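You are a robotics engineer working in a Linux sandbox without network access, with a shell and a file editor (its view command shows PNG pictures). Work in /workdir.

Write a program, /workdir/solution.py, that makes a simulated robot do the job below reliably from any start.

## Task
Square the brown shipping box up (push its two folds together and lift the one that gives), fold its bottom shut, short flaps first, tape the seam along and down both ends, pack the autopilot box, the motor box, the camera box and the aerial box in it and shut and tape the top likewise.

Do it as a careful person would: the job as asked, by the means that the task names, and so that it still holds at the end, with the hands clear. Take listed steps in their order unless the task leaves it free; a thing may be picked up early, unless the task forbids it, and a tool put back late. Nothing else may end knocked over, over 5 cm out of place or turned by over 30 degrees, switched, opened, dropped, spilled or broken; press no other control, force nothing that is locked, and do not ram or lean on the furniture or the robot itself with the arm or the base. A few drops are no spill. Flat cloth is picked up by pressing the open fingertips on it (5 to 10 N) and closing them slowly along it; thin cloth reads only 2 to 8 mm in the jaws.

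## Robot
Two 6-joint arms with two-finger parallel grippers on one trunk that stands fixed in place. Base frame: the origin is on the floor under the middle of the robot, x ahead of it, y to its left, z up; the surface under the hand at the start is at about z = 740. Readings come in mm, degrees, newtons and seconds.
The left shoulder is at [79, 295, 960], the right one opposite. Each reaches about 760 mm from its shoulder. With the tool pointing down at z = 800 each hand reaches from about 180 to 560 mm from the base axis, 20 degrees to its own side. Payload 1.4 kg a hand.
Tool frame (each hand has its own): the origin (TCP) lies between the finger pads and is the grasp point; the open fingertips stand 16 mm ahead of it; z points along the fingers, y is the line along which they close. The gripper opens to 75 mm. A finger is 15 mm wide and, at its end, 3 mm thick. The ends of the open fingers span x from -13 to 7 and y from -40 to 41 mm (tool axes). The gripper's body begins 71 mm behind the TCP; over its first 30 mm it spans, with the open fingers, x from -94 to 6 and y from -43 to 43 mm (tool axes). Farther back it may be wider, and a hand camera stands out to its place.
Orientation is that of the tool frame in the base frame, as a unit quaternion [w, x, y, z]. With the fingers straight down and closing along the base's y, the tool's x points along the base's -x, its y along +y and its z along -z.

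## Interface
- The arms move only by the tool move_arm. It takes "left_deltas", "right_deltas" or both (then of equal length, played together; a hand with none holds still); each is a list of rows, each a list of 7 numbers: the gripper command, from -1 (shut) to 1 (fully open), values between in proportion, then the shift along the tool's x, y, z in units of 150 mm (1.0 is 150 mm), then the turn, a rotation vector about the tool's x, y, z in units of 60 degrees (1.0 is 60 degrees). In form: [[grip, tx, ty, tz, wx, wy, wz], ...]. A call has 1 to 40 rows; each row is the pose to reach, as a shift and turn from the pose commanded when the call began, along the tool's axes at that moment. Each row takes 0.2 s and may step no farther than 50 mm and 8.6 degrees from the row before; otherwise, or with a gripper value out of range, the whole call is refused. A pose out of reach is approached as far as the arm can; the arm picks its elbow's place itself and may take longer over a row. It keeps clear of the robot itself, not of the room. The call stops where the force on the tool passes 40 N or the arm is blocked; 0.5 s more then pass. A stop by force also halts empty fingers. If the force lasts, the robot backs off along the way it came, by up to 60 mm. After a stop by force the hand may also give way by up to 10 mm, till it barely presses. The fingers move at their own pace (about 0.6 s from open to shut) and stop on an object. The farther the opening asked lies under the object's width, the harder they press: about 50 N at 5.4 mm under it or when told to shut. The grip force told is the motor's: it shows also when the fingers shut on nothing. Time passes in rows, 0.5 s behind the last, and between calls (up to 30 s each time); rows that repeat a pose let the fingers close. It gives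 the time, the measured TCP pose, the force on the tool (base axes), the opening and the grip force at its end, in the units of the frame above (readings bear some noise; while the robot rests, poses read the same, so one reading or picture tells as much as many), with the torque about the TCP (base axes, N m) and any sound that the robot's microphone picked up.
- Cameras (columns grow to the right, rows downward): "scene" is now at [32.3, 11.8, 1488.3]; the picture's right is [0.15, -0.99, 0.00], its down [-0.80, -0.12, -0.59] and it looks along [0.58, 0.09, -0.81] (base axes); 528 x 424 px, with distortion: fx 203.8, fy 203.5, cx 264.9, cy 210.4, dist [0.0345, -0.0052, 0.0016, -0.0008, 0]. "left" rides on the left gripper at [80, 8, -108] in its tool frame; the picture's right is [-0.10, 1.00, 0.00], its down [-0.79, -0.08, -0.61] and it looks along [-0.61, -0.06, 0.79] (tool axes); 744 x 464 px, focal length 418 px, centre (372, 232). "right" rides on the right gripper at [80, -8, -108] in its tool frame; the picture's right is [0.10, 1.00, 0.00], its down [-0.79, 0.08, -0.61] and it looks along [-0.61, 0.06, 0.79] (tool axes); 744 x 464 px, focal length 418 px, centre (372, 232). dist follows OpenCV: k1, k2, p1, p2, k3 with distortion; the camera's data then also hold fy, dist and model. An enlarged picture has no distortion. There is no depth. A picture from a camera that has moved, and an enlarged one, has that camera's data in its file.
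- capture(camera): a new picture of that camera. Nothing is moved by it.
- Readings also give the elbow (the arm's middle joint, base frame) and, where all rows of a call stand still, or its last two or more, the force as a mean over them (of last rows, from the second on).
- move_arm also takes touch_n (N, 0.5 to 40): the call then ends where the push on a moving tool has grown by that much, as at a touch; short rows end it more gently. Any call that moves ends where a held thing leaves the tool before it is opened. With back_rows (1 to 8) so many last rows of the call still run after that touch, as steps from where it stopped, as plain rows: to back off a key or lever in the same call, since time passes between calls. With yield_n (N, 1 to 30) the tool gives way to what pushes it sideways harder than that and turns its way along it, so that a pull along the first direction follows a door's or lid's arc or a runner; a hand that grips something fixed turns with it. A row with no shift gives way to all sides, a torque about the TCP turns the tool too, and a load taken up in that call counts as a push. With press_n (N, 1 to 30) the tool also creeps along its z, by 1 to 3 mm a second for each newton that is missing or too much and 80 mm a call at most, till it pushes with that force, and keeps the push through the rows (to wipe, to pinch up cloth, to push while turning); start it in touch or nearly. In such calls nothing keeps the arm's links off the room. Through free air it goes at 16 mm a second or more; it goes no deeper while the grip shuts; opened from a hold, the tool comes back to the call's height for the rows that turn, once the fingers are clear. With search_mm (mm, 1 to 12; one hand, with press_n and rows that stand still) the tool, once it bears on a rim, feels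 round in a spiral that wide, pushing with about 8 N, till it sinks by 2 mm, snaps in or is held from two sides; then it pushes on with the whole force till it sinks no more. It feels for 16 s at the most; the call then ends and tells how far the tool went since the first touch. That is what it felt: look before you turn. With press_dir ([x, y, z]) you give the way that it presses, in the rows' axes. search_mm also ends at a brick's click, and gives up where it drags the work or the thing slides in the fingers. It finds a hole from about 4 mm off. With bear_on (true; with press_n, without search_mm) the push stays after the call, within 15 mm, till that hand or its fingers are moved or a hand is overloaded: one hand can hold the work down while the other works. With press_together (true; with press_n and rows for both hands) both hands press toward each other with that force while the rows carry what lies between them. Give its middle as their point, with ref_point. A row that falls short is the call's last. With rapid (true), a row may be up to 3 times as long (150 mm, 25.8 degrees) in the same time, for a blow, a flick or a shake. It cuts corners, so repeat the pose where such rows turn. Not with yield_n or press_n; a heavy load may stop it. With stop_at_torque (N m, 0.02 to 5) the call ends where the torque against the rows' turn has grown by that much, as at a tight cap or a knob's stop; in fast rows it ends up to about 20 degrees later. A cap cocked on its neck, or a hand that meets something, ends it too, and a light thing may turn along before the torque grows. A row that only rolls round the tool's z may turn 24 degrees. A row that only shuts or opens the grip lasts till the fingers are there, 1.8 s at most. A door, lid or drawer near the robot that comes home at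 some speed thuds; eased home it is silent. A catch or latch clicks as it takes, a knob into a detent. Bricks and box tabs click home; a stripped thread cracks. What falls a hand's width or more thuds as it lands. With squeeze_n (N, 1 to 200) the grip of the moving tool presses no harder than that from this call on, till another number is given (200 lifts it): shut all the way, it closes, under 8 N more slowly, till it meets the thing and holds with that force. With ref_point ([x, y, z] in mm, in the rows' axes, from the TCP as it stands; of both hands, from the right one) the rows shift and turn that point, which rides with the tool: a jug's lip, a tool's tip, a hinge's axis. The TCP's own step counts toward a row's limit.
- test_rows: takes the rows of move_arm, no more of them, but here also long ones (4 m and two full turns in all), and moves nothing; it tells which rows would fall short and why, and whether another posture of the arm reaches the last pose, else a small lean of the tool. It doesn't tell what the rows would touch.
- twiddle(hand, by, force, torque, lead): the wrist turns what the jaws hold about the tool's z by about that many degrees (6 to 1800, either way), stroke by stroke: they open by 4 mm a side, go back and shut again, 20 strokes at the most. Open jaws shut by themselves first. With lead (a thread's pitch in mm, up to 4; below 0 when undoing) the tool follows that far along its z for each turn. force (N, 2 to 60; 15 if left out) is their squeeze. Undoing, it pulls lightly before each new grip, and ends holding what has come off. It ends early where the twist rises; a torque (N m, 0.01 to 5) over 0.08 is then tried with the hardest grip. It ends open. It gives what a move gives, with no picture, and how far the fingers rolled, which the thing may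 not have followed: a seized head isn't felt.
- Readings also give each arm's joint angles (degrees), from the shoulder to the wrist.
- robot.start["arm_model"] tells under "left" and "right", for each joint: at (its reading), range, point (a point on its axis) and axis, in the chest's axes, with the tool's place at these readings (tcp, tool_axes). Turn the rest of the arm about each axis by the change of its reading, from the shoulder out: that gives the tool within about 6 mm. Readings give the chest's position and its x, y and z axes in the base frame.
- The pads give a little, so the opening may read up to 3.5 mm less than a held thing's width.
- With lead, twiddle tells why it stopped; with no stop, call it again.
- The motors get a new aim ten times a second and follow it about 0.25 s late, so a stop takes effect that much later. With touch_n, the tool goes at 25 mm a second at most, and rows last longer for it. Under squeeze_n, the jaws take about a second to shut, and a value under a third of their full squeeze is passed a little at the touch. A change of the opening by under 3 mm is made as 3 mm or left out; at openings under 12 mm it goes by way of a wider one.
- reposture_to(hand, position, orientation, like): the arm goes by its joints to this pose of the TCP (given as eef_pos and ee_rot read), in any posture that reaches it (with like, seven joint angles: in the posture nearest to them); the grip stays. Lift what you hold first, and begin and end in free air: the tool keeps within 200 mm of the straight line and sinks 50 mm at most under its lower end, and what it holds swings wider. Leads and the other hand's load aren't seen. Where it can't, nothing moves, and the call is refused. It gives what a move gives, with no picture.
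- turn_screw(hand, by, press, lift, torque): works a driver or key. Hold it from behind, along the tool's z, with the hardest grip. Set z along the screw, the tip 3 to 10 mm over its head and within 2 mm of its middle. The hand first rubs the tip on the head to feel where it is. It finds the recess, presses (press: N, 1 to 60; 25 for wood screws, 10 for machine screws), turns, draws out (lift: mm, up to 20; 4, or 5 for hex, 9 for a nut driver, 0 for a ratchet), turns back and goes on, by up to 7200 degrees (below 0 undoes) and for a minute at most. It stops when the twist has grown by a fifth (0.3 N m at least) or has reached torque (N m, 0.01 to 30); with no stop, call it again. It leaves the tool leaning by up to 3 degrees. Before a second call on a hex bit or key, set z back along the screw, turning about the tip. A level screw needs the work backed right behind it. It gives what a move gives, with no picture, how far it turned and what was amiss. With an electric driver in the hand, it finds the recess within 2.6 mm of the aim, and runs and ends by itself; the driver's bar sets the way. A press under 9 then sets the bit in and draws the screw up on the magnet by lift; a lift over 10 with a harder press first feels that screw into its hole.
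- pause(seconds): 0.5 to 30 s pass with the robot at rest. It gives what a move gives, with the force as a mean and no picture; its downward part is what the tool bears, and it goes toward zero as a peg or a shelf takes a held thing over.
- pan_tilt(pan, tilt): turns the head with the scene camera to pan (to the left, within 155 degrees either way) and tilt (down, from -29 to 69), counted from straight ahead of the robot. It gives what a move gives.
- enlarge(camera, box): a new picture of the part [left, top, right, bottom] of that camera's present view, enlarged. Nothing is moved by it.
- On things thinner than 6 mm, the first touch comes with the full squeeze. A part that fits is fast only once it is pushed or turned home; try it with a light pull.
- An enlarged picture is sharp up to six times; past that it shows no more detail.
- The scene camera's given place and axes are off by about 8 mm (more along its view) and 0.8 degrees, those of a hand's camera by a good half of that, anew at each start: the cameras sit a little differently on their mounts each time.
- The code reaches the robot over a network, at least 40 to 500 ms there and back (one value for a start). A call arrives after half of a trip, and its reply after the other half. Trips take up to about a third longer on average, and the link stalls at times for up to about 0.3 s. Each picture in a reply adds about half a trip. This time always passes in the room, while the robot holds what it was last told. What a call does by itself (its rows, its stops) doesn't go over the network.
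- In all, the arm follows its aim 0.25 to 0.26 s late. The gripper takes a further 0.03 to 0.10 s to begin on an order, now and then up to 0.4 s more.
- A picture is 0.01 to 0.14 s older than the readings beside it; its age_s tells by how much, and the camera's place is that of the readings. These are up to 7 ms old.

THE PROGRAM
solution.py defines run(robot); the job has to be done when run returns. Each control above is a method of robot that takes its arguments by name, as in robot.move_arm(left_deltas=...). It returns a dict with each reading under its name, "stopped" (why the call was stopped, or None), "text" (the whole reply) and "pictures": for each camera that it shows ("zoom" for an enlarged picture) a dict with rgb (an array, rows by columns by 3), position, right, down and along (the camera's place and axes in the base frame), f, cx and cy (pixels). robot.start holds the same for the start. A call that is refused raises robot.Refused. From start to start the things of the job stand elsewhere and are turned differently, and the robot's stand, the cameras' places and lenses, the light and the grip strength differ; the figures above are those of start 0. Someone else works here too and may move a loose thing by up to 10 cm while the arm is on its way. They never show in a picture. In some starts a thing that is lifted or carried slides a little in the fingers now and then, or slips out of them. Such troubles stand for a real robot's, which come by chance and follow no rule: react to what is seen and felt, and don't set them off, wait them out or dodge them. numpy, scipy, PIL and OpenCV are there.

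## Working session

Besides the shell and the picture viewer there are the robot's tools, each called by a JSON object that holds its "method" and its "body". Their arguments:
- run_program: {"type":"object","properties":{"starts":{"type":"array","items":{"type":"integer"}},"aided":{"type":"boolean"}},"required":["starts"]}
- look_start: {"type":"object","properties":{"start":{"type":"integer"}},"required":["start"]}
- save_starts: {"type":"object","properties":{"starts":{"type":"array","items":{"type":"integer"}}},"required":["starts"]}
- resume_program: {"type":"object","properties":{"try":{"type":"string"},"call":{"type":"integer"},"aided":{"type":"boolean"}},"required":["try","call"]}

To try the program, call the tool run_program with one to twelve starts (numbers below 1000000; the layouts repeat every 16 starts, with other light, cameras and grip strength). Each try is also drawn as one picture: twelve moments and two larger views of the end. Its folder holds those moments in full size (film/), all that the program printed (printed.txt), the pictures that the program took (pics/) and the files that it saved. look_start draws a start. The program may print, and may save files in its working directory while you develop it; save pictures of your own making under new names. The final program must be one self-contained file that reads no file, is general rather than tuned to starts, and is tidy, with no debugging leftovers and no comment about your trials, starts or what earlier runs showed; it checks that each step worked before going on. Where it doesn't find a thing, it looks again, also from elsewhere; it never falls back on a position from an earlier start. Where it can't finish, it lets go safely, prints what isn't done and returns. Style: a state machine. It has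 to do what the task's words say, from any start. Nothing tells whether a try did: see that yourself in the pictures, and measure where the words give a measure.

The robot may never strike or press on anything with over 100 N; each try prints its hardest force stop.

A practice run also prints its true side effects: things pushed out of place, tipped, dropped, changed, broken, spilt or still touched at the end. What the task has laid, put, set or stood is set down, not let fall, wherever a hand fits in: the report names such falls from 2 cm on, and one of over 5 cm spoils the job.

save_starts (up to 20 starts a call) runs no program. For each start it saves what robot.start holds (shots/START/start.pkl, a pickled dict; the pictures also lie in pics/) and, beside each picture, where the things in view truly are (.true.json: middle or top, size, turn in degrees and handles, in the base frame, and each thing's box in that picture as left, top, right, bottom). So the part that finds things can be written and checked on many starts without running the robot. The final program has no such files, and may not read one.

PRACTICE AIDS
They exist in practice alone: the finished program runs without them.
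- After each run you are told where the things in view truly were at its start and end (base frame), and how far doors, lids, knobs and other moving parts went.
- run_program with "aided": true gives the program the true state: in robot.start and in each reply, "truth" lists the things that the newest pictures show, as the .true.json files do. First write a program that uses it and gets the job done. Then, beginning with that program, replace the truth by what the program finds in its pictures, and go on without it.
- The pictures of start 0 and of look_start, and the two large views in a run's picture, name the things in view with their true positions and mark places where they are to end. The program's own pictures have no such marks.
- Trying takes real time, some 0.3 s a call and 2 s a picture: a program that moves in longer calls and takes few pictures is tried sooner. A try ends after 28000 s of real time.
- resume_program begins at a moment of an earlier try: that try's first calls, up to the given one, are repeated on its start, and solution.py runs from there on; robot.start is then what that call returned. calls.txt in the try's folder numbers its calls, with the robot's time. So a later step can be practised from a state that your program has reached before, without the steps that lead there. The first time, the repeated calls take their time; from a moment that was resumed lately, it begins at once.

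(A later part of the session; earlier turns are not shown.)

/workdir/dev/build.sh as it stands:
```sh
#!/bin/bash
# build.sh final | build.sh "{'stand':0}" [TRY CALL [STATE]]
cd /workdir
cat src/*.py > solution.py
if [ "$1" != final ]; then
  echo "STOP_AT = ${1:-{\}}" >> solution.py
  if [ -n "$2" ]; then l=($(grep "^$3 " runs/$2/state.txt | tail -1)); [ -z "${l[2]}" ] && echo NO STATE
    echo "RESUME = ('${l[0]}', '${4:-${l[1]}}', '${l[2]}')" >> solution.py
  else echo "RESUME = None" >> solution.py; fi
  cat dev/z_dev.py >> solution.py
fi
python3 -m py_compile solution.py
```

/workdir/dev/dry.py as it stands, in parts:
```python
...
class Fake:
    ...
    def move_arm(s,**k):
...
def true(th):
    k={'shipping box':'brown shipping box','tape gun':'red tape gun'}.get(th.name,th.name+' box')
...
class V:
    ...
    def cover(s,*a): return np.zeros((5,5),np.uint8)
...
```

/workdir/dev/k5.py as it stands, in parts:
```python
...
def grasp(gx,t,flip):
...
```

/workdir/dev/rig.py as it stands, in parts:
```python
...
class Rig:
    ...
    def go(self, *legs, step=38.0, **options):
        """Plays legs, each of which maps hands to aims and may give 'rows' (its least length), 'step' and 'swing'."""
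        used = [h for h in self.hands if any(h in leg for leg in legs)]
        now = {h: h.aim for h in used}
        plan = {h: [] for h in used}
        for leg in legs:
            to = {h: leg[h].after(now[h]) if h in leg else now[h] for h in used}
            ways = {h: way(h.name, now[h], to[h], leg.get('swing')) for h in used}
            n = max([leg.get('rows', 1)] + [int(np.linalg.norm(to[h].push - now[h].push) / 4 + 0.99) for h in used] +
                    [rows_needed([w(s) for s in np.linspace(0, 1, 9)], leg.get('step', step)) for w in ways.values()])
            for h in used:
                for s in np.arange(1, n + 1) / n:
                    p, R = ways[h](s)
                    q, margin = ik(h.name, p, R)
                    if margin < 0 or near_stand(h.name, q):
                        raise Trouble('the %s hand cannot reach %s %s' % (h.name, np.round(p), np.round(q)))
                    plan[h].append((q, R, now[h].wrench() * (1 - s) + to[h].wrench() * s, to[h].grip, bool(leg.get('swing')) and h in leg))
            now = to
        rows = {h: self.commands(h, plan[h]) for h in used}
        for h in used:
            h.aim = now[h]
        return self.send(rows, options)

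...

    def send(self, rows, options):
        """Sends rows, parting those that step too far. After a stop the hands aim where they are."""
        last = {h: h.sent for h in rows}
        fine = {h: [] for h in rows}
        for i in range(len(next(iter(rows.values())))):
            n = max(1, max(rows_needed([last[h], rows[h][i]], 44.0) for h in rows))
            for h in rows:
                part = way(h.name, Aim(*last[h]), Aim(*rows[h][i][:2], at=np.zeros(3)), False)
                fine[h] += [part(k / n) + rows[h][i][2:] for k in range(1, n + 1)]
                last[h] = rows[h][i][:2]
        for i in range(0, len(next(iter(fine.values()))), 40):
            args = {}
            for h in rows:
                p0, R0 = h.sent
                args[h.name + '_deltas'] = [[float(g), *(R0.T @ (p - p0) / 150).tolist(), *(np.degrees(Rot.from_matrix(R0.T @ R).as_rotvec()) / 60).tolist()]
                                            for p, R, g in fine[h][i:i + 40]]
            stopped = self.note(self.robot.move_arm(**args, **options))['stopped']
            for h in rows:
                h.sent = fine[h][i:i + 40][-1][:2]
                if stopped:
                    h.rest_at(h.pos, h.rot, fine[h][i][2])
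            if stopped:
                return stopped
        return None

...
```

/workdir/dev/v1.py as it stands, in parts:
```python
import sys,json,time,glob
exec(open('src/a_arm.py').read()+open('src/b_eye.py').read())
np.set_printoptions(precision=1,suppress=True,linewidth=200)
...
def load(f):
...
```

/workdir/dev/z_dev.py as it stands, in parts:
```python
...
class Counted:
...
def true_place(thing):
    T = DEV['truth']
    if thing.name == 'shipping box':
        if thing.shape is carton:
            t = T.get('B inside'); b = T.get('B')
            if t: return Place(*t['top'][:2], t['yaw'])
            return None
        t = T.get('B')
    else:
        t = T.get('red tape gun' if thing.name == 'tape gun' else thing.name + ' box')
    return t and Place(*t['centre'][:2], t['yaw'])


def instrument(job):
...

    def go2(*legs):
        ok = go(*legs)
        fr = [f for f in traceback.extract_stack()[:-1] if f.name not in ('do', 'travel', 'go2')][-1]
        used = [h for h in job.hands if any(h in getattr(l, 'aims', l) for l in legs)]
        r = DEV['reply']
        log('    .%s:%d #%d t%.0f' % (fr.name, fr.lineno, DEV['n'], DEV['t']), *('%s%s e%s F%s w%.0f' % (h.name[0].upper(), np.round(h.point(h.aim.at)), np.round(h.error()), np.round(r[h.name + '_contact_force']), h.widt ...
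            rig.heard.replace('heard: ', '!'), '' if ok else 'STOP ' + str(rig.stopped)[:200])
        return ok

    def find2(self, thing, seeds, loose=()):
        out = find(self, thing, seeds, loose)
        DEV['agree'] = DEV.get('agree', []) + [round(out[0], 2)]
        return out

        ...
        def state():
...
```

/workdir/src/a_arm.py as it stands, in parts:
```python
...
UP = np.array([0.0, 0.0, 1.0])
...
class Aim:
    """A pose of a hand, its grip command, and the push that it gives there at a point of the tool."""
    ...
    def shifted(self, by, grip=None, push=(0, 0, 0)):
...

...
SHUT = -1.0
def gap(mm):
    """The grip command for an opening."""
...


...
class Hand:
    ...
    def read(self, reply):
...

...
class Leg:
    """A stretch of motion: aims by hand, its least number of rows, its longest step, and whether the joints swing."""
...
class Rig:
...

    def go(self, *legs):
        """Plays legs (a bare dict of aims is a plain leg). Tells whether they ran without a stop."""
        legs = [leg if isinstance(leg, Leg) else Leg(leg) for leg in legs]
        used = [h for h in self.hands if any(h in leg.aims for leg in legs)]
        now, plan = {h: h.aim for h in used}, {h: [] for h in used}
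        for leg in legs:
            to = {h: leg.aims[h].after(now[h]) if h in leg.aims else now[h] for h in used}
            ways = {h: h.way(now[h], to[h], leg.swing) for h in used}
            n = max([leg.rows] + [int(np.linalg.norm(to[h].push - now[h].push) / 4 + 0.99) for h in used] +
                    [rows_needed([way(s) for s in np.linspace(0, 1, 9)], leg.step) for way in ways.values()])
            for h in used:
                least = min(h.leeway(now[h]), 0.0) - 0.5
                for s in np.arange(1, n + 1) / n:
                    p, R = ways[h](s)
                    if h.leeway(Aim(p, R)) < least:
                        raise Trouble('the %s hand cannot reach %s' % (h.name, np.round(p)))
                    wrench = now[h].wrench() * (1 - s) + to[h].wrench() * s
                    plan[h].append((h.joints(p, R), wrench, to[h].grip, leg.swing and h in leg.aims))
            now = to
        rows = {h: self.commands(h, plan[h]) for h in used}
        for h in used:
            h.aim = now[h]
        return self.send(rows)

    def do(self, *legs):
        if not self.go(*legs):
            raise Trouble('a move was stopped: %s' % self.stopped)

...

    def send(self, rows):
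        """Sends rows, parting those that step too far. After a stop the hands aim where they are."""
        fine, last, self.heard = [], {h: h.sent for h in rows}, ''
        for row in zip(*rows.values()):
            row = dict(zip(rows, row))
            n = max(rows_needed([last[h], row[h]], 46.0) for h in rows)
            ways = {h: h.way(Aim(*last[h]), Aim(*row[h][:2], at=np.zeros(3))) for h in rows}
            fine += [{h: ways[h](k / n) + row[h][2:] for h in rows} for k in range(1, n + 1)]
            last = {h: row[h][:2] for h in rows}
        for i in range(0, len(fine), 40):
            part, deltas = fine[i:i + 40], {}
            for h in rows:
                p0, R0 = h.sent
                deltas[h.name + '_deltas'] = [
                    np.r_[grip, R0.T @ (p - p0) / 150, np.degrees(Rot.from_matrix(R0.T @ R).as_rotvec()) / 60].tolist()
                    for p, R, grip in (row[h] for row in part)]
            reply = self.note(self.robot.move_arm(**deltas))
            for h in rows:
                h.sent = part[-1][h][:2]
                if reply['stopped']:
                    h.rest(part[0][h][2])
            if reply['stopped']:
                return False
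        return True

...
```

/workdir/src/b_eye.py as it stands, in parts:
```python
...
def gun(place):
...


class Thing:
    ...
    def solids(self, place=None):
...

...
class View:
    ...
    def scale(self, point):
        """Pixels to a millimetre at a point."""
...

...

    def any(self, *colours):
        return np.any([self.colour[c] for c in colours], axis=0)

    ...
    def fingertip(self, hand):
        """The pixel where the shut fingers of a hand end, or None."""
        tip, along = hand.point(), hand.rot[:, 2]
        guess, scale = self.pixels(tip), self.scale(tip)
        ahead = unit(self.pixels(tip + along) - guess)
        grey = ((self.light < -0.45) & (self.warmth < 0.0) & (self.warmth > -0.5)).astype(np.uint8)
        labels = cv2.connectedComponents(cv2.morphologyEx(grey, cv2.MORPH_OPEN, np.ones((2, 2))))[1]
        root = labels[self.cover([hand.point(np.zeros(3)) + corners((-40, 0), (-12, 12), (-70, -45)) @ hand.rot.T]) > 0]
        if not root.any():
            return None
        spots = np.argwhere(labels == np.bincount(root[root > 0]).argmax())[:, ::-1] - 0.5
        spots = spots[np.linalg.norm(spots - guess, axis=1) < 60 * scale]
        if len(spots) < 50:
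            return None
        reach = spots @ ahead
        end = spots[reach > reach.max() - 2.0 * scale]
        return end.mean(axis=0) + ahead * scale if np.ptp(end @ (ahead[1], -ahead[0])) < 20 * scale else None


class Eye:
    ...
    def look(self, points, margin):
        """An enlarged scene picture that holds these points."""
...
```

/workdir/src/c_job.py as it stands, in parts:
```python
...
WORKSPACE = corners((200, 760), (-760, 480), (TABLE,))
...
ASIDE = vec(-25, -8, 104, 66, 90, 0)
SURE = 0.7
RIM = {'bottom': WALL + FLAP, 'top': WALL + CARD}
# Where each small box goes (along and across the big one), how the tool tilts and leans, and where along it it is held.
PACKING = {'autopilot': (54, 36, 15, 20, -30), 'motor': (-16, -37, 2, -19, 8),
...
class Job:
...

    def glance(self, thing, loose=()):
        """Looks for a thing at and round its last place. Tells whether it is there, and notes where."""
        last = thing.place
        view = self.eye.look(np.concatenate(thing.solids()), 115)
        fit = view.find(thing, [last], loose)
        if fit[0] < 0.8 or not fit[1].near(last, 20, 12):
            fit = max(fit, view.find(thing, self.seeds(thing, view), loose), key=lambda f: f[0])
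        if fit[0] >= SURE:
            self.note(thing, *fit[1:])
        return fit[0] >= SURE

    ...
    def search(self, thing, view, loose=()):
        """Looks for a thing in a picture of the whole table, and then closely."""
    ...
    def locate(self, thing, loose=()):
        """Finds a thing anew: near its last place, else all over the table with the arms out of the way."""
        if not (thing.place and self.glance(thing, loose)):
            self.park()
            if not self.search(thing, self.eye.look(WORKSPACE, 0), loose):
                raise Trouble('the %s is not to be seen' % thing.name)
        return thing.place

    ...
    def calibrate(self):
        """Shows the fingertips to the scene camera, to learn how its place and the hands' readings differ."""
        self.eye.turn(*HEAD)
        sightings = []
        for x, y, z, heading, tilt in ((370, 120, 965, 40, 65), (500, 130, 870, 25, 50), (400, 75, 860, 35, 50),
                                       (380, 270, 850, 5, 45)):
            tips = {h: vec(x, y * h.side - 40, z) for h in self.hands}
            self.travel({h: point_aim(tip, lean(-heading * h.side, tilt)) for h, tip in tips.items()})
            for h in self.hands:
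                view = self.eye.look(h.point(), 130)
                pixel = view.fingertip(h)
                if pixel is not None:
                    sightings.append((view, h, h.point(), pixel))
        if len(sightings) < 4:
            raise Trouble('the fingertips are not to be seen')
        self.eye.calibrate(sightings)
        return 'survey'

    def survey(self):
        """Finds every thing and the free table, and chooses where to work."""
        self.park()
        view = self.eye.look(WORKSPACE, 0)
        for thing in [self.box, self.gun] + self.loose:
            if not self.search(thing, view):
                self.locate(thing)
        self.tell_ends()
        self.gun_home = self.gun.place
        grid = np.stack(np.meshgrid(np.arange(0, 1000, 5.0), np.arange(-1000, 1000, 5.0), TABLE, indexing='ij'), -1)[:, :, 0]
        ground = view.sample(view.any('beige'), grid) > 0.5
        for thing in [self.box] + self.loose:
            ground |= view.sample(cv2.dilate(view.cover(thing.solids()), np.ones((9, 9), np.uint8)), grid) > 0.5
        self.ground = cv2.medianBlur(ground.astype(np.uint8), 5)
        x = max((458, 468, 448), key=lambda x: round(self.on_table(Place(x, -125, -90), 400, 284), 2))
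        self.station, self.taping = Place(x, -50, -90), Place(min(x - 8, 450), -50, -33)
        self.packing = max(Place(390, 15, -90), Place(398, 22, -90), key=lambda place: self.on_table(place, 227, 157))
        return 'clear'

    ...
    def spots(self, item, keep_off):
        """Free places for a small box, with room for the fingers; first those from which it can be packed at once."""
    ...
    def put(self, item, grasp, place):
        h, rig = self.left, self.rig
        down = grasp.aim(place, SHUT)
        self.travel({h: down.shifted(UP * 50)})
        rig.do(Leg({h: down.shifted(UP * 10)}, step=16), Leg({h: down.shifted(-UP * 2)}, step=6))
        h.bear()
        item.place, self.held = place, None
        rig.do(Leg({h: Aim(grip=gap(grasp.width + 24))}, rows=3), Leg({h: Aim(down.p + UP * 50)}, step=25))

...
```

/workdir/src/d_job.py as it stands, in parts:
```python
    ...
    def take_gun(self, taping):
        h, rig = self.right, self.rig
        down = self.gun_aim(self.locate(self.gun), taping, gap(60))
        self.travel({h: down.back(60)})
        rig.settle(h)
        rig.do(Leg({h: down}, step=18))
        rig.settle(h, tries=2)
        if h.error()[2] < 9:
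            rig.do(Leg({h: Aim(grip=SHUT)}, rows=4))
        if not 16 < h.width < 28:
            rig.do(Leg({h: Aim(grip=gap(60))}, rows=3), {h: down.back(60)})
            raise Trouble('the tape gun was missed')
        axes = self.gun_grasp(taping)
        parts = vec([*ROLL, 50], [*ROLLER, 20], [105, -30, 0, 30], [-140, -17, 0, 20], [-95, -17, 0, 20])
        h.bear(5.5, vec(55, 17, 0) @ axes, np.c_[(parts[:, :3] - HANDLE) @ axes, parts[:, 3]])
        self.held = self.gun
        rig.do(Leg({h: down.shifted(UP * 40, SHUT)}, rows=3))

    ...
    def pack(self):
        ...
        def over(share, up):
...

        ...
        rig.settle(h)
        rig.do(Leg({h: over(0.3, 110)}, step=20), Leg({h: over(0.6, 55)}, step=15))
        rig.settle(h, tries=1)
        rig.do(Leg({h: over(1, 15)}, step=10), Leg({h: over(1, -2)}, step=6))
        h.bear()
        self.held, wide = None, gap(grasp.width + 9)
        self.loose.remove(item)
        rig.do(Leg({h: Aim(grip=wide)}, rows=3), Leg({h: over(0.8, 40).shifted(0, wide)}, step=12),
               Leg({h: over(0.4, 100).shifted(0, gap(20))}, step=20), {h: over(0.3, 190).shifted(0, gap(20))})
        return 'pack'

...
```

```bash
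cd /workdir; python3 - <<'E'
import re
def sub(f,a,b,n=1):
    s=open(f).read(); assert s.count(a)>=1,(f,a); open(f,'w').write(s.replace(a,b) if n==0 else s.replace(a,b,n))
A,B,C,D='src/a_arm.py','src/b_eye.py','src/c_job.py','src/d_job.py'
sub(A,'''    def go(self, *legs):''','''    def go(self, *legs, **options):''')
sub(A,'return self.send(rows)','return self.send(rows, options)')
sub(A,'''    def do(self, *legs):
        if not self.go(*legs):''','''    def do(self, *legs, **options):
        if not self.go(*legs, **options):''')
sub(A,'def send(self, rows):','def send(self, rows, options):')
sub(A,'self.robot.move_arm(**deltas)','self.robot.move_arm(**deltas, **options)')
sub(C,'''((370, 120, 965, 40, 65), (500, 130, 870, 25, 50), (400, 75, 860, 35, 50),
                                       (380, 270, 850, 5, 45))''','''((370, 120, 965, 70, 65), (530, 100, 850, 72, 58), (350, 100, 850, 80, 55),
                                       (420, 270, 850, 65, 58))''')
sub(B,"spots = spots[np.linalg.norm(spots - guess, axis=1) < 60 * scale]","spots = spots[np.linalg.norm(spots - guess, axis=1) < 50 * scale]")
sub(B,"return end.mean(axis=0) + ahead * scale if np.ptp(end @ (ahead[1], -ahead[0])) < 20 * scale else None",
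 "pointed = np.ptp(end @ (ahead[1], -ahead[0])) < 20 * scale and np.linalg.norm(end.mean(axis=0) - guess) < 38 * scale\n        return end.mean(axis=0) + ahead * scale if pointed else None")
sub(C,'''            rig.do(Leg({h: Aim(grip=SHUT)}, rows=4))
        if not grasp.width''','''            rig.do(Leg({h: Aim(grip=SHUT)}, rows=6), squeeze_n=GENTLE)
        if not grasp.width''')
sub(C,"SURE = 0.7\n","SURE = 0.7\nGENTLE, FIRM = 16, 200\n")
sub(C,"rig.do(Leg({h: Aim(grip=gap(grasp.width + 24))}, rows=3), Leg({h: Aim(down.p + UP * 50)}, step=25))","rig.do(Leg({h: Aim(grip=gap(grasp.width + 24))}, rows=3), Leg({h: Aim(down.p + UP * 50)}, step=25), squeeze_n=FIRM)")
sub(D,"{h: over(0.3, 190).shifted(0, gap(20))})","{h: over(0.3, 190).shifted(0, gap(20))}, squeeze_n=FIRM)")
# gun area hidden when looking for other things
sub(C,'''        view = self.eye.look(np.concatenate(thing.solids()), 115)
''','''        view = self.look_for(thing, np.concatenate(thing.solids()), 115)
''')
sub(C,'''    def glance(self, thing, loose=()):''','''    def look_for(self, thing, points, margin):
        """A picture in which the tape gun, whose colours would mislead, is blanked out unless it is what is sought."""
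        view = self.eye.look(points, margin)
        if self.gun.place and self.gun is not thing and self.gun is not self.held:
            view.hide(self.gun.solids(), 10)
        return view

    def glance(self, thing, loose=()):''')
sub(C,"if not self.search(thing, self.eye.look(WORKSPACE, 0), loose):","if not self.search(thing, self.look_for(thing, WORKSPACE, 0), loose):")
sub(C,'''        view = self.eye.look(WORKSPACE, 0)
        for thing in [self.box, self.gun] + self.loose:
''','''        self.locate(self.gun)
        view = self.look_for(self.box, WORKSPACE, 0)
        for thing in [self.box] + self.loose:
''')
sub(B,'''    def any(self, *colours):''','''    def hide(self, solids, margin):
        size = 2 * int(margin * self.scale(solids[0][0])) + 1
        self.hidden = self.hidden | (cv2.dilate(self.cover(solids), np.ones((size, size), np.uint8)) > 0)

    def any(self, *colours):''')
Z='dev/z_dev.py'
sub(Z,"def go2(*legs):\n        ok = go(*legs)","def go2(*legs, **k):\n        ok = go(*legs, **k)")
sub(Z,"[round(out[0], 2)]","[round(float(out[0]), 2)]")
sub(Z,"'red tape gun' if thing.name == 'tape gun'","next((k for k in T if 'tape gun' in k), '') if thing.name == 'tape gun'")
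E
dev/build.sh "{'clear':0}"; cat dev/dry.py | head -60; python3 - <<'E'
import json
for t in json.load(open('/workdir/shots/3/pics/000_scene.true.json')): print(t)
E
```

```text
"""dry run of solution.py (dev build) with stub perception: dry.py LAYOUT [STATE]"""
import sys, pickle, os, json, glob, time, numpy as np
sys.path.insert(0,'/workdir'); n=int(sys.argv[1]); os.makedirs(f'/tmp/dry{n}',exist_ok=True); os.chdir(f'/tmp/dry{n}')
import solution as S
from scipy.spatial.transform import Rotation as Rot
EDGE=[(315,525),(215,325),(185,340),(250,485),(235,485),(220,490),(175,350),(325,490),(265,525),(265,325),(225,485),(250,390),(175,525),(310,485),(280,380),(300,485)][n]
T={}
for f in glob.glob(f'/workdir/shots/{n}/pics/*.true.json'): T.update({t['name']:t for t in json.load(open(f))['things']})
if os.path.exists('/workdir/dev/extra.json'): X=json.load(open('/workdir/dev/extra.json')).get(str(n),{})
else: X={}
class Fake:
    class Refused(Exception): pass
    def __init__(s):
        s.start=pickle.load(open(f'/workdir/shots/{n}/start.pkl','rb')); s.r=dict(s.start); s.r.update(stopped=None,text='',clock=0); s.r.pop('truth',0); s.cmd={h:(np.array(s.r[h+'_eef_pos']),Rot.from_quat(np.roll(s.r[h+'_ee_rot'],-1)).as_matrix()) for h in ('left','right')}
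    def move_arm(s,**k):
        for h in job.hands:
            if h.name+'_deltas' in k:
                rows=k[h.name+'_deltas']; assert len(rows)<=40
                p,R=h.aim.p,h.aim.R
                s.r[h.name+'_eef_pos']=list(p); s.r[h.name+'_ee_rot']=list(np.roll(Rot.from_matrix(R).as_quat(),1)); s.r[h.name+'_joint angles']=list(np.insert(h.joints(p,R),2,0))
                s.r[h.name+'_grip_width']=max(37.5*(1+rows[-1][0]),s.thick())
        s.r['clock']+=.2*len(rows)+.7; s.r['text']='heard: rip snap' if HEAR[0] else ''
        return dict(s.r)
    def thick(s):
        f=sys._getframe()
        while f:
            if f.f_code.co_name in ('pick',) : return f.f_locals['grasp'].width
            if f.f_code.co_name in ('take_gun',) : return 22
            if f.f_code.co_name in ('stand','swivel','long_flaps') : return 2.5
            f=f.f_back
        return job.held.form[1] if job.held and job.held.form else 22 if job.held else 0
    def pause(s,seconds): s.r['clock']+=seconds; return dict(s.r)
    def __getattr__(s,n): return lambda **k: dict(s.r)
HEAR=[True]
job=S.Job(S.Counted(Fake()))
def true(th):
    k={'shipping box':'brown shipping box','tape gun':'red tape gun'}.get(th.name,th.name+' box')
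    if k in X: return S.Place(*X[k])
    if k in T: return S.Place(*T[k]['centre'][:2],T[k]['yaw'])
    return S.Place(*{'brown shipping box':(420,-313 if n==1 else -130,0),'red tape gun':(500,-600 if n in (2,11,14) else -470,0)}[k])
class V:
    light=np.zeros((5,5))
    def sample(s,im,grid): return (grid[...,0]>EDGE[0])&(grid[...,1]<EDGE[1])&(grid[...,1]>EDGE[1]-1200)&~((grid[...,0]>(565 if n==6 else 700))&(grid[...,1]<-20))
    def any(s,*a): pass
    def cover(s,*a): return np.zeros((5,5),np.uint8)
    def fingertip(s,h): return np.zeros(2)
def glance(th,loose=()):
    th.place=th.place or true(th); return True
job.glance=glance; job.search=lambda th,*a: glance(th); job.tell_ends=lambda: None
job.eye.look=lambda *a: V(); job.eye.turn=lambda *a: None
S.instrument(job); job.eye.calibrate=lambda s: None
for name in ('in_box','taped','flaps_down'):
    if hasattr(job,name): setattr(job,name,lambda *a: True)
t=time.time(); job.run(); 
L=open('log.txt').read().splitlines()
print(n,'cpu %.0f'%(time.time()-t),'t %.0f'%S.DEV['t'],'calls',S.DEV['n'],' '.join(l.split()[1] if l.split()[1]!='stop' else '|' for l in L if l.startswith('=='))[17:].replace('short_flaps','sh').replace('long_flaps','lo').replace('check_square','cs'),*[l for l in L if l.startswith('!!')][:1])
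time_s
things
```

{"method": "run_program", "body": {"starts": [1,3,6,9,10,13], "aided": true}}

```text
start 1: the program ran to its end; ended at 19 s after 25 calls; force stops 0; side effects: none; picture: runs/054_start1/film.png
truly, at the start (base frame, mm): autopilot box middle [307.0, 15.0, 755.0], turned -75.0 degrees; brown shipping box inside top [377.0, -313.0, 818.0], turned -1.0 degrees; motor box middle [243.0, -93.0, 760.0], turned -96.0 degrees; camera box middle [407.0, 35.0, 757.0], turned 126.0 degrees; aerial box middle [556.0, 53.0, 755.0], turned -120.0 degrees; brown shipping box left wall middle [343.0, -268.0, 748.0], turned to 2.0 degrees (shut 90.0, open 0.0); brown shipping box left bottom flap middle [341.0, -353.0, 748.0], turned to 0.0 degrees (shut 90.0, open 0.0); brown shipping box left top flap middle [344.0, -183.0, 748.0], turned to 0.0 degrees (shut 90.0, open 0.0); brown shipping box front bottom flap middle [376.0, -357.0, 742.0], turned to 0.0 degrees (shut 90.0, open 0.0); brown shipping box front top flap middle [379.0, -179.0, 742.0], turned to 0.0 degrees (shut 90.0, open 0.0); brown shipping box back wall middle [528.0, -270.0, 751.0], turned to 178.0 degrees (shut 90.0, open 0.0); brown shipping box back bottom flap middle [526.0, -359.0, 751.0], turned to 0.0 degrees (shut 90.0, open 0.0); brown shipping box back top flap middle [529.0, -182.0, 751.0], turned to 0.0 degrees (shut 90.0, open 0.0); red tape gun middle [420.0, -653.0, 769.0], turned -20.0 degrees
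truly, at the end (base frame, mm): brown shipping box middle [378.0, -268.0, 742.0], turned -1.0 degrees; autopilot box middle [307.0, 15.0, 755.0], turned -75.0 degrees; brown shipping box inside top [377.0, -313.0, 818.0], turned -1.0 degrees; motor box middle [243.0, -93.0, 760.0], turned -96.0 degrees; camera box middle [407.0, 35.0, 757.0], turned 126.0 degrees; aerial box middle [556.0, 53.0, 755.0], turned -120.0 degrees; brown shipping box left bottom flap middle [341.0, -353.0, 748.0], turned to 0.0 degrees (shut 90.0, open 0.0); brown shipping box front bottom flap middle [376.0, -357.0, 742.0], turned to 0.0 degrees (shut 90.0, open 0.0); brown shipping box left wall middle [343.0, -268.0, 748.0], turned to 2.0 degrees (shut 90.0, open 0.0); red tape gun middle [420.0, -653.0, 769.0], turned -20.0 degrees
truly, parts that move: brown shipping box left wall turns from 90 (shut) to 0 (open) degrees: 2 at the start, 2 to 2 on the way, 2 at the end; brown shipping box left bottom flap turns from 90 (shut) to 0 (open) degrees: 0 at the start, 0 to 0 on the way, 0 at the end; brown shipping box left top flap turns from 90 (shut) to 0 (open) degrees: 0 at the start, 0 to 0 on the way, 0 at the end; brown shipping box front bottom flap turns from 90 (shut) to 0 (open) degrees: 0 at the start, 0 to 0 on the way, 0 at the end; brown shipping box front top flap turns from 90 (shut) to 0 (open) degrees: 0 at the start, 0 to 0 on the way, 0 at the end; brown shipping box back wall turns from 90 (shut) to 0 (open) degrees: 178 at the start, 178 to 178 on the way, 178 at the end; brown shipping box back bottom flap turns from 90 (shut) to 0 (open) degrees: 0 at the start, 0 to 0 on the way, 0 at the end; brown shipping box back top flap turns from 90 (shut) to 0 (open) degrees: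 0 at the start, 0 to 0 on the way, 0 at the end

start 3: the program ran to its end; ended at 25 s after 25 calls; force stops 0; side effects: none; picture: runs/054_start3/film.png
truly, at the start (base frame, mm): brown shipping box middle [433.0, -64.0, 742.0], turned -90.0 degrees; autopilot box middle [334.0, 151.0, 755.0], turned 113.0 degrees; brown shipping box inside top [389.0, -64.0, 818.0], turned -90.0 degrees; motor box middle [576.0, 230.0, 760.0], turned 79.0 degrees; camera box middle [478.0, 144.0, 757.0], turned 5.0 degrees; aerial box middle [615.0, 132.0, 755.0], turned -86.0 degrees; brown shipping box front bottom flap middle [344.0, -64.0, 742.0], turned to 0.0 degrees (shut 90.0, open 0.0); brown shipping box left bottom flap middle [348.0, -29.0, 748.0], turned to 0.0 degrees (shut 90.0, open 0.0); brown shipping box back bottom flap middle [344.0, -214.0, 751.0], turned to 0.0 degrees (shut 90.0, open 0.0); brown shipping box left wall middle [433.0, -29.0, 748.0], turned to 2.0 degrees (shut 90.0, open 0.0); brown shipping box back wall middle [433.0, -214.0, 751.0], turned to 178.0 degrees (shut 90.0, open 0.0); brown shipping box left top flap middle [518.0, -29.0, 748.0], turned to 0.0 degrees (shut 90.0, open 0.0); brown shipping box front top flap middle [522.0, -64.0, 742.0], turned to 0.0 degrees (shut 90.0, open 0.0); brown shipping box back top flap middle [522.0, -214.0, 751.0], turned to 0.0 degrees (shut 90.0, open 0.0)
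truly, at the end (base frame, mm): brown shipping box middle [433.0, -64.0, 742.0], turned -90.0 degrees; autopilot box middle [334.0, 151.0, 755.0], turned 113.0 degrees; brown shipping box inside top [389.0, -64.0, 818.0], turned -90.0 degrees; motor box middle [576.0, 230.0, 760.0], turned 79.0 degrees; camera box middle [478.0, 144.0, 757.0], turned 5.0 degrees; aerial box middle [615.0, 132.0, 755.0], turned -86.0 degrees
truly, parts that move: brown shipping box front bottom flap turns from 90 (shut) to 0 (open) degrees: 0 at the start, 0 to 0 on the way, 0 at the end; brown shipping box left bottom flap turns from 90 (shut) to 0 (open) degrees: 0 at the start, 0 to 0 on the way, 0 at the end; brown shipping box back bottom flap turns from 90 (shut) to 0 (open) degrees: 0 at the start, 0 to 0 on the way, 0 at the end; brown shipping box left wall turns from 90 (shut) to 0 (open) degrees: 2 at the start, 2 to 2 on the way, 2 at the end; brown shipping box back wall turns from 90 (shut) to 0 (open) degrees: 178 at the start, 178 to 178 on the way, 178 at the end; brown shipping box left top flap turns from 90 (shut) to 0 (open) degrees: 0 at the start, 0 to 0 on the way, 0 at the end; brown shipping box front top flap turns from 90 (shut) to 0 (open) degrees: 0 at the start, 0 to 0 on the way, 0 at the end; brown shipping box back top flap turns from 90 (shut) to 0 (open) degrees: 0 at the start, 0 to 0 on the way, 0 at the end

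start 6: the program ran to its end; ended at 21 s after 25 calls; force stops 0; side effects: none; picture: runs/054_start6/film.png
truly, at the start (base frame, mm): brown shipping box middle [279.0, -163.0, 742.0], turned -76.0 degrees; autopilot box middle [461.0, -108.0, 755.0], turned 83.0 degrees; brown shipping box inside top [236.0, -174.0, 818.0], turned -76.0 degrees; motor box middle [404.0, 94.0, 760.0], turned 108.0 degrees; camera box middle [302.0, 110.0, 757.0], turned 57.0 degrees; aerial box middle [573.0, 82.0, 755.0], turned -11.0 degrees; brown shipping box back top flap middle [401.0, -288.0, 751.0], turned to 0.0 degrees (shut 90.0, open 0.0); brown shipping box back wall middle [314.0, -309.0, 751.0], turned to 178.0 degrees (shut 90.0, open 0.0); brown shipping box back bottom flap middle [228.0, -330.0, 751.0], turned to 0.0 degrees (shut 90.0, open 0.0); brown shipping box front top flap middle [365.0, -143.0, 742.0], turned to 0.0 degrees (shut 90.0, open 0.0); brown shipping box left top flap middle [353.0, -109.0, 748.0], turned to 0.0 degrees (shut 90.0, open 0.0); brown shipping box left wall middle [271.0, -129.0, 748.0], turned to 2.0 degrees (shut 90.0, open 0.0); brown shipping box front bottom flap middle [193.0, -184.0, 742.0], turned to 0.0 degrees (shut 90.0, open 0.0); red tape gun middle [417.0, -525.0, 769.0], turned -4.0 degrees; brown shipping box left bottom flap middle [188.0, -149.0, 748.0], turned to 0.0 degrees (shut 90.0, open 0.0); leaflet middle [699.0, -212.0, 873.0], turned -78.0 degrees
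truly, at the end (base frame, mm): brown shipping box middle [279.0, -163.0, 742.0], turned -76.0 degrees; autopilot box middle [461.0, -108.0, 755.0], turned 83.0 degrees; brown shipping box inside top [236.0, -174.0, 818.0], turned -76.0 degrees; motor box middle [404.0, 94.0, 760.0], turned 108.0 degrees; camera box middle [302.0, 110.0, 757.0], turned 57.0 degrees; aerial box middle [573.0, 82.0, 755.0], turned -11.0 degrees; brown shipping box back bottom flap middle [228.0, -330.0, 751.0], turned to 0.0 degrees (shut 90.0, open 0.0); brown shipping box back wall middle [314.0, -309.0, 751.0], turned to 178.0 degrees (shut 90.0, open 0.0); red tape gun middle [417.0, -525.0, 769.0], turned -4.0 degrees; brown shipping box front bottom flap middle [193.0, -184.0, 742.0], turned to 0.0 degrees (shut 90.0, open 0.0); brown shipping box left bottom flap middle [188.0, -149.0, 748.0], turned to 0.0 degrees (shut 90.0, open 0.0); brown shipping box back top flap middle [401.0, -288.0, 751.0], turned to 0.0 degrees (shut 90.0, open 0.0)
truly, parts that move: brown shipping box back top flap turns from 90 (shut) to 0 (open) degrees: 0 at the start, 0 to 0 on the way, 0 at the end; brown shipping box back wall turns from 90 (shut) to 0 (open) degrees: 178 at the start, 178 to 178 on the way, 178 at the end; brown shipping box back bottom flap turns from 90 (shut) to 0 (open) degrees: 0 at the start, 0 to 0 on the way, 0 at the end; brown shipping box front top flap turns from 90 (shut) to 0 (open) degrees: 0 at the start, 0 to 0 on the way, 0 at the end; brown shipping box left top flap turns from 90 (shut) to 0 (open) degrees: 0 at the start, 0 to 0 on the way, 0 at the end; brown shipping box left wall turns from 90 (shut) to 0 (open) degrees: 2 at the start, 2 to 2 on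 the way, 2 at the end; brown shipping box front bottom flap turns from 90 (shut) to 0 (open) degrees: 0 at the start, 0 to 0 on the way, 0 at the end; brown shipping box left bottom flap turns from 90 (shut) to 0 (open) degrees: 0 at the start, 0 to 0 on the way, 0 at the end

start 9: the program ran to its end; ended at 20 s after 25 calls; force stops 0; side effects: none; picture: runs/054_start9/film.png
truly, at the start (base frame, mm): brown shipping box middle [439.0, -217.0, 742.0], turned -60.0 degrees; autopilot box middle [618.0, 56.0, 755.0], turned 27.0 degrees; brown shipping box inside top [400.0, -239.0, 818.0], turned -60.0 degrees; motor box middle [471.0, -26.0, 760.0], turned -90.0 degrees; camera box middle [331.0, 7.0, 757.0], turned -120.0 degrees; aerial box middle [367.0, 169.0, 755.0], turned 8.0 degrees; brown shipping box front bottom flap middle [362.0, -261.0, 742.0], turned to 0.0 degrees (shut 90.0, open 0.0); brown shipping box left bottom flap middle [348.0, -229.0, 748.0], turned to 0.0 degrees (shut 90.0, open 0.0); brown shipping box back bottom flap middle [437.0, -391.0, 751.0], turned to 0.0 degrees (shut 90.0, open 0.0); brown shipping box left wall middle [422.0, -187.0, 748.0], turned to 2.0 degrees (shut 90.0, open 0.0); brown shipping box back wall middle [514.0, -347.0, 751.0], turned to 178.0 degrees (shut 90.0, open 0.0); brown shipping box left top flap middle [495.0, -144.0, 748.0], turned to 0.0 degrees (shut 90.0, open 0.0); brown shipping box front top flap middle [516.0, -173.0, 742.0], turned to 0.0 degrees (shut 90.0, open 0.0); brown shipping box back top flap middle [591.0, -303.0, 751.0], turned to 0.0 degrees (shut 90.0, open 0.0); leaflet middle [759.0, -245.0, 873.0], turned -84.0 degrees; red tape gun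 middle [575.0, -629.0, 769.0], turned -2.0 degrees
truly, at the end (base frame, mm): brown shipping box middle [439.0, -217.0, 742.0], turned -60.0 degrees; autopilot box middle [618.0, 56.0, 755.0], turned 27.0 degrees; brown shipping box inside top [400.0, -239.0, 818.0], turned -60.0 degrees; motor box middle [471.0, -26.0, 760.0], turned -90.0 degrees; camera box middle [331.0, 7.0, 757.0], turned -120.0 degrees; aerial box middle [367.0, 169.0, 755.0], turned 8.0 degrees
truly, parts that move: brown shipping box front bottom flap turns from 90 (shut) to 0 (open) degrees: 0 at the start, 0 to 0 on the way, 0 at the end; brown shipping box left bottom flap turns from 90 (shut) to 0 (open) degrees: 0 at the start, 0 to 0 on the way, 0 at the end; brown shipping box back bottom flap turns from 90 (shut) to 0 (open) degrees: 0 at the start, 0 to 0 on the way, 0 at the end; brown shipping box left wall turns from 90 (shut) to 0 (open) degrees: 2 at the start, 2 to 2 on the way, 2 at the end; brown shipping box back wall turns from 90 (shut) to 0 (open) degrees: 178 at the start, 178 to 178 on the way, 178 at the end; brown shipping box left top flap turns from 90 (shut) to 0 (open) degrees: 0 at the start, 0 to 0 on the way, 0 at the end; brown shipping box front top flap turns from 90 (shut) to 0 (open) degrees: 0 at the start, 0 to 0 on the way, 0 at the end; brown shipping box back top flap turns from 90 (shut) to 0 (open) degrees: 0 at the start, 0 to 0 on the way, 0 at the end

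start 10: the program ran to its end; ended at 20 s after 25 calls; force stops 0; side effects: none; picture: runs/054_start10/film.png
truly, at the start (base frame, mm): autopilot box middle [303.0, 138.0, 755.0], turned -158.0 degrees; brown shipping box inside top [340.0, -159.0, 818.0], turned -5.0 degrees; motor box middle [379.0, 233.0, 760.0], turned -9.0 degrees; camera box middle [422.0, 124.0, 757.0], turned -176.0 degrees; aerial box middle [539.0, 126.0, 755.0], turned 7.0 degrees; brown shipping box left bottom flap middle [301.0, -196.0, 748.0], turned to 0.0 degrees (shut 90.0, open 0.0); brown shipping box left wall middle [309.0, -111.0, 748.0], turned to 2.0 degrees (shut 90.0, open 0.0); brown shipping box front bottom flap middle [336.0, -203.0, 742.0], turned to 0.0 degrees (shut 90.0, open 0.0); brown shipping box left top flap middle [317.0, -26.0, 748.0], turned to 0.0 degrees (shut 90.0, open 0.0); brown shipping box front top flap middle [352.0, -26.0, 742.0], turned to 0.0 degrees (shut 90.0, open 0.0); brown shipping box back bottom flap middle [485.0, -217.0, 751.0], turned to 0.0 degrees (shut 90.0, open 0.0); brown shipping box back wall middle [493.0, -128.0, 751.0], turned to 178.0 degrees (shut 90.0, open 0.0); brown shipping box back top flap middle [502.0, -40.0, 751.0], turned to 0.0 degrees (shut 90.0, open 0.0); red tape gun middle [414.0, -470.0, 769.0], turned -10.0 degrees
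truly, at the end (base frame, mm): brown shipping box middle [344.0, -114.0, 742.0], turned -5.0 degrees; autopilot box middle [303.0, 138.0, 755.0], turned -158.0 degrees; brown shipping box inside top [340.0, -159.0, 818.0], turned -5.0 degrees; motor box middle [379.0, 233.0, 760.0], turned -9.0 degrees; camera box middle [422.0, 124.0, 757.0], turned -176.0 degrees; aerial box middle [539.0, 126.0, 755.0], turned 7.0 degrees; red tape gun middle [414.0, -470.0, 769.0], turned -10.0 degrees
truly, parts that move: brown shipping box left bottom flap turns from 90 (shut) to 0 (open) degrees: 0 at the start, 0 to 0 on the way, 0 at the end; brown shipping box left wall turns from 90 (shut) to 0 (open) degrees: 2 at the start, 2 to 2 on the way, 2 at the end; brown shipping box front bottom flap turns from 90 (shut) to 0 (open) degrees: 0 at the start, 0 to 0 on the way, 0 at the end; brown shipping box left top flap turns from 90 (shut) to 0 (open) degrees: 0 at the start, 0 to 0 on the way, 0 at the end; brown shipping box front top flap turns from 90 (shut) to 0 (open) degrees: 0 at the start, 0 to 0 on the way, 0 at the end; brown shipping box back bottom flap turns from 90 (shut) to 0 (open) degrees: 0 at the start, 0 to 0 on the way, 0 at the end; brown shipping box back wall turns from 90 (shut) to 0 (open) degrees: 178 at the start, 178 to 178 on the way, 178 at the end; brown shipping box back top flap turns from 90 (shut) to 0 (open) degrees: 0 at the start, 0 to 0 on the way, 0 at the end

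start 13: the program ran to its end; ended at 20 s after 25 calls; force stops 0; side effects: none; picture: runs/054_start13/film.png
truly, at the start (base frame, mm): brown shipping box middle [546.0, -91.0, 742.0], turned -114.0 degrees; autopilot box middle [555.0, 270.0, 755.0], turned -180.0 degrees; brown shipping box inside top [505.0, -73.0, 818.0], turned -114.0 degrees; motor box middle [742.0, 173.0, 760.0], turned -57.0 degrees; camera box middle [522.0, 129.0, 757.0], turned -35.0 degrees; aerial box middle [414.0, 181.0, 755.0], turned -175.0 degrees; brown shipping box back bottom flap middle [403.0, -191.0, 751.0], turned to 0.0 degrees (shut 90.0, open 0.0); brown shipping box front bottom flap middle [465.0, -55.0, 742.0], turned to 0.0 degrees (shut 90.0, open 0.0); brown shipping box left bottom flap middle [483.0, -24.0, 748.0], turned to 0.0 degrees (shut 90.0, open 0.0); brown shipping box back wall middle [484.0, -228.0, 751.0], turned to 178.0 degrees (shut 90.0, open 0.0); brown shipping box left wall middle [560.0, -59.0, 748.0], turned to 2.0 degrees (shut 90.0, open 0.0); brown shipping box back top flap middle [565.0, -264.0, 751.0], turned to 0.0 degrees (shut 90.0, open 0.0)
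truly, at the end (base frame, mm): brown shipping box middle [546.0, -91.0, 742.0], turned -114.0 degrees; autopilot box middle [555.0, 270.0, 755.0], turned -180.0 degrees; brown shipping box inside top [505.0, -73.0, 818.0], turned -114.0 degrees; motor box middle [742.0, 173.0, 760.0], turned -57.0 degrees; camera box middle [522.0, 129.0, 757.0], turned -35.0 degrees; aerial box middle [414.0, 181.0, 755.0], turned -175.0 degrees
truly, parts that move: brown shipping box back bottom flap turns from 90 (shut) to 0 (open) degrees: 0 at the start, 0 to 0 on the way, 0 at the end; brown shipping box front bottom flap turns from 90 (shut) to 0 (open) degrees: 0 at the start, 0 to 0 on the way, 0 at the end; brown shipping box left bottom flap turns from 90 (shut) to 0 (open) degrees: 0 at the start, 0 to 0 on the way, 0 at the end; brown shipping box back wall turns from 90 (shut) to 0 (open) degrees: 178 at the start, 178 to 178 on the way, 178 at the end; brown shipping box left wall turns from 90 (shut) to 0 (open) degrees: 2 at the start, 2 to 2 on the way, 2 at the end; brown shipping box back top flap turns from 90 (shut) to 0 (open) degrees: 0 at the start, 0 to 0 on the way, 0 at the end; brown shipping box front top flap turns from 90 (shut) to 0 (open) degrees: 0 at the start, 0 to 0 on the way, 0 at the end; brown shipping box left top flap turns from 90 (shut) to 0 (open) degrees: 0 at the start, 0 to 0 on the way, 0 at the end
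```

```bash
cd /workdir; for s in 1 3 6 9 10 13; do echo "--- $s"; grep -h "cal \|see \|!!" runs/054_start$s/log.txt | cut -c1-170; done; grep -h "tip" runs/054_start{1,3}/log.txt
```

```text
--- 1
 cal 8 shift [-2.3 -2.3 6.9] twist [-0.1 -0.3 0.6] off [0 0.8 -1.1] [0.4 -0.4 0 ] res [2 0 0 0 0 -5 -3 0 6 -1 1 1 -6 4 1 0]
 see #18 tape ok [0.82] (412 -643 -20) err(-8 10 0) 
 see #20 shipping ok [0.87] (527 -269 178) [2 76] err(149 -1 -1) 
 see #21 autopilot ok [0.97] (308 18 -77) err(1 3 -2) 
 see #22 motor ok [0.97] (241 -90 82) err(-2 3 -2) 
 see #23 camera ok [0.93] (407 37 126) err(0 2 0) 
 see #24 aerial ok [0.93] (556 54 59) err(0 1 -1) 
--- 3
 cal 8 shift [4.3 -0.9 -1.5] twist [0.1 0 0.3] off [-0.4 1.7 -0.3] [-0.3 -1.5 0.6] res [0 -1 0 -2 1 0 -1 3 3 0 1 0 -2 0 -2 0]
 see #18 tape ok [0.85] (526 -436 5) 
 see #20 shipping ok [0.84] (437 -214 91) [2 76] err(4 -150 1) 
 see #21 autopilot ok [0.95] (335 151 -67) err(1 0 0) 
 see #22 motor ok [0.87, 0.86] (576 229 81) err(0 -1 2) 
 see #23 camera ok [0.93] (479 146 6) err(1 2 1) 
 see #24 aerial ok [0.91] (616 133 99) err(1 1 5) 
--- 6
 cal 7 shift [0.1 -1.6 -1.1] twist [-0.1 0.3 -0.5] off [-0.9 1.3 -0.1] [0.9 -1 0.3] res [1 -3 -1 -1 -1 0 -1 0 -4 0 1 2 4 2]
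 see #18 tape ok [0.86] (421 -534 -3) err(4 -9 1) 
 see #20 shipping ok [0.76, 0.72] (320 -316 104) [2 76] err(41 -153 0) 
 see #21 autopilot ok [0.96] (461 -113 84) err(0 -5 1) 
 see #22 motor ok [0.95] (404 90 106) err(0 -4 -2) 
 see #23 camera ok [0.91] (301 107 56) err(-1 -3 -1) 
 see #24 aerial ok [0.91] (572 78 -9) err(-1 -4 2) 
--- 9
 cal 8 shift [-1.9 0.1 -4.1] twist [0 0.4 0.3] off [0.7 0.5 0.8] [-0.4 -0.6 -0.1] res [1 1 0 -1 -3 0 -1 1 1 2 0 0 2 -1 0 0]
 see #18 tape ok [0.85] (573 -623 0) 
 see #20 shipping ok [0.91] (515 -344 120) [2 76] err(76 -127 0) 
 see #21 autopilot ok [0.95] (617 57 27) err(-1 1 0) 
 see #22 motor ok [0.95] (472 -24 89) err(1 2 -1) 
 see #23 camera ok [0.94] (331 9 61) err(0 2 1) 
 see #24 aerial ok [0.9] (368 171 10) err(1 2 2) 
--- 10
 cal 8 shift [-2.7 5.2 -1.4] twist [0.5 1.1 -0.2] off [-1.9 -0.5 -1.1] [2.5 -0.3 1.3] res [-11 -5 0 -2 -1 0 -3 1 3 1 2 1 3 0 1 5]
 see #18 tape ok [0.83] (414 -466 -9) err(0 4 1) 
 see #20 shipping ok [0.88] (493 -126 175) [2 76] err(149 -12 0) 
 see #21 autopilot ok [0.94] (302 139 23) err(-1 1 1) 
 see #22 motor ok [0.9] (377 235 -8) err(-2 2 1) 
 see #23 camera ok [0.91] (420 125 187) err(-2 1 3) 
 see #24 aerial ok [0.92] (536 128 9) err(-3 2 2) 
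--- 13
 cal 8 shift [-0.2 -1.5 -1.7] twist [0.1 0 -0.4] off [-0.2 0.5 0.6] [0.3 -0.2 -0.3] res [2 1 1 -1 -2 1 -2 -1 -2 0 -2 0 3 -2 3 3]
 see #18 tape ok [0.91] (612 -458 35) 
 see #20 shipping ok [0.92] (544 -92 246) [2 76] err(-2 -1 0) 
 see #21 autopilot ok [0.95] (550 269 1) err(-5 -1 1) 
 see #22 motor ok [0.9] (741 172 30) err(-1 -1 87) 
 see #23 camera ok [0.97] (518 129 146) err(-4 0 1) 
 see #24 aerial ok [0.94] (410 181 5) err(-4 0 0) 
 tip #4 left [264.4 222.1] [0.1 4.5]
 tip #5 right [266.9 225.4] [0.6 6.2]
 tip #7 left [270.1 231.2] [3.3 10.3]
 tip #8 right [275.9 223.9] [4.9 6.3]
 tip #10 left [254.1 223.2] [-5.8 4.4]
 tip #11 right [264 222] [-1 4.4]
 tip #13 left [274.5 212.4] [9.8 -2 ]
 tip #14 right [266.2 228.2] [-1.1 8 ]
 tip #4 left [264.5 222.1] [0 4]
 tip #5 right [274.9 220.8] [5 3.8]
 tip #7 left [266.5 221.9] [0.3 2.4]
 tip #8 right [278 213.8] [6.6 -1.1]
 tip #10 left [261.2 221.7] [-2.6 3.2]
 tip #11 right [274.2 220.8] [3.4 3 ]
 tip #13 left [261.3 218.8] [1.7 2.3]
 tip #14 right [281.9 219.9] [8.2 2.2]
```

```bash
cd /workdir; cat > dev/st.py <<'E'
# st.py TRY [CALL]: job state
import sys,pickle,zlib,base64
L=[l.split() for l in open('/workdir/runs/%s/state.txt'%sys.argv[1])]
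l=[x for x in L if len(sys.argv)<3 or x[0]==sys.argv[2]][-1]
d=pickle.loads(zlib.decompress(base64.b64decode(l[2])))['job']
def P(p): return p and '(%.0f %.0f %.0f)'%(p[2]['x'],p[2]['y'],p[2]['yaw'])
print(l[0],l[1],'box',P(d['box'][2]['place']),*[(k,P(d[k])) for k in ('station','packing','taping','gun_home')])
E
for s in 1 3 6 9 10 13; do python3 dev/st.py 054_start$s; done; dev/build.sh "{'stand':0}"
```

```text
25 clear box (377 -265 358) ('station', '(458 -50 -90)') ('packing', '(390 15 -90)') ('taping', '(450 -50 -33)') ('gun_home', '(412 -643 -20)')
25 clear box (434 -64 271) ('station', '(458 -50 -90)') ('packing', '(390 15 -90)') ('taping', '(450 -50 -33)') ('gun_home', '(526 -436 5)')
25 clear box (285 -170 284) ('station', '(448 -50 -90)') ('packing', '(390 15 -90)') ('taping', '(440 -50 -33)') ('gun_home', '(421 -534 -3)')
25 clear box (440 -215 300) ('station', '(458 -50 -90)') ('packing', '(390 15 -90)') ('taping', '(450 -50 -33)') ('gun_home', '(573 -623 -0)')
25 clear box (344 -111 355) ('station', '(458 -50 -90)') ('packing', '(390 15 -90)') ('taping', '(450 -50 -33)') ('gun_home', '(414 -466 -9)')
25 clear box (544 -92 246) ('station', '(458 -50 -90)') ('packing', '(390 15 -90)') ('taping', '(450 -50 -33)') ('gun_home', '(612 -458 35)')
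```

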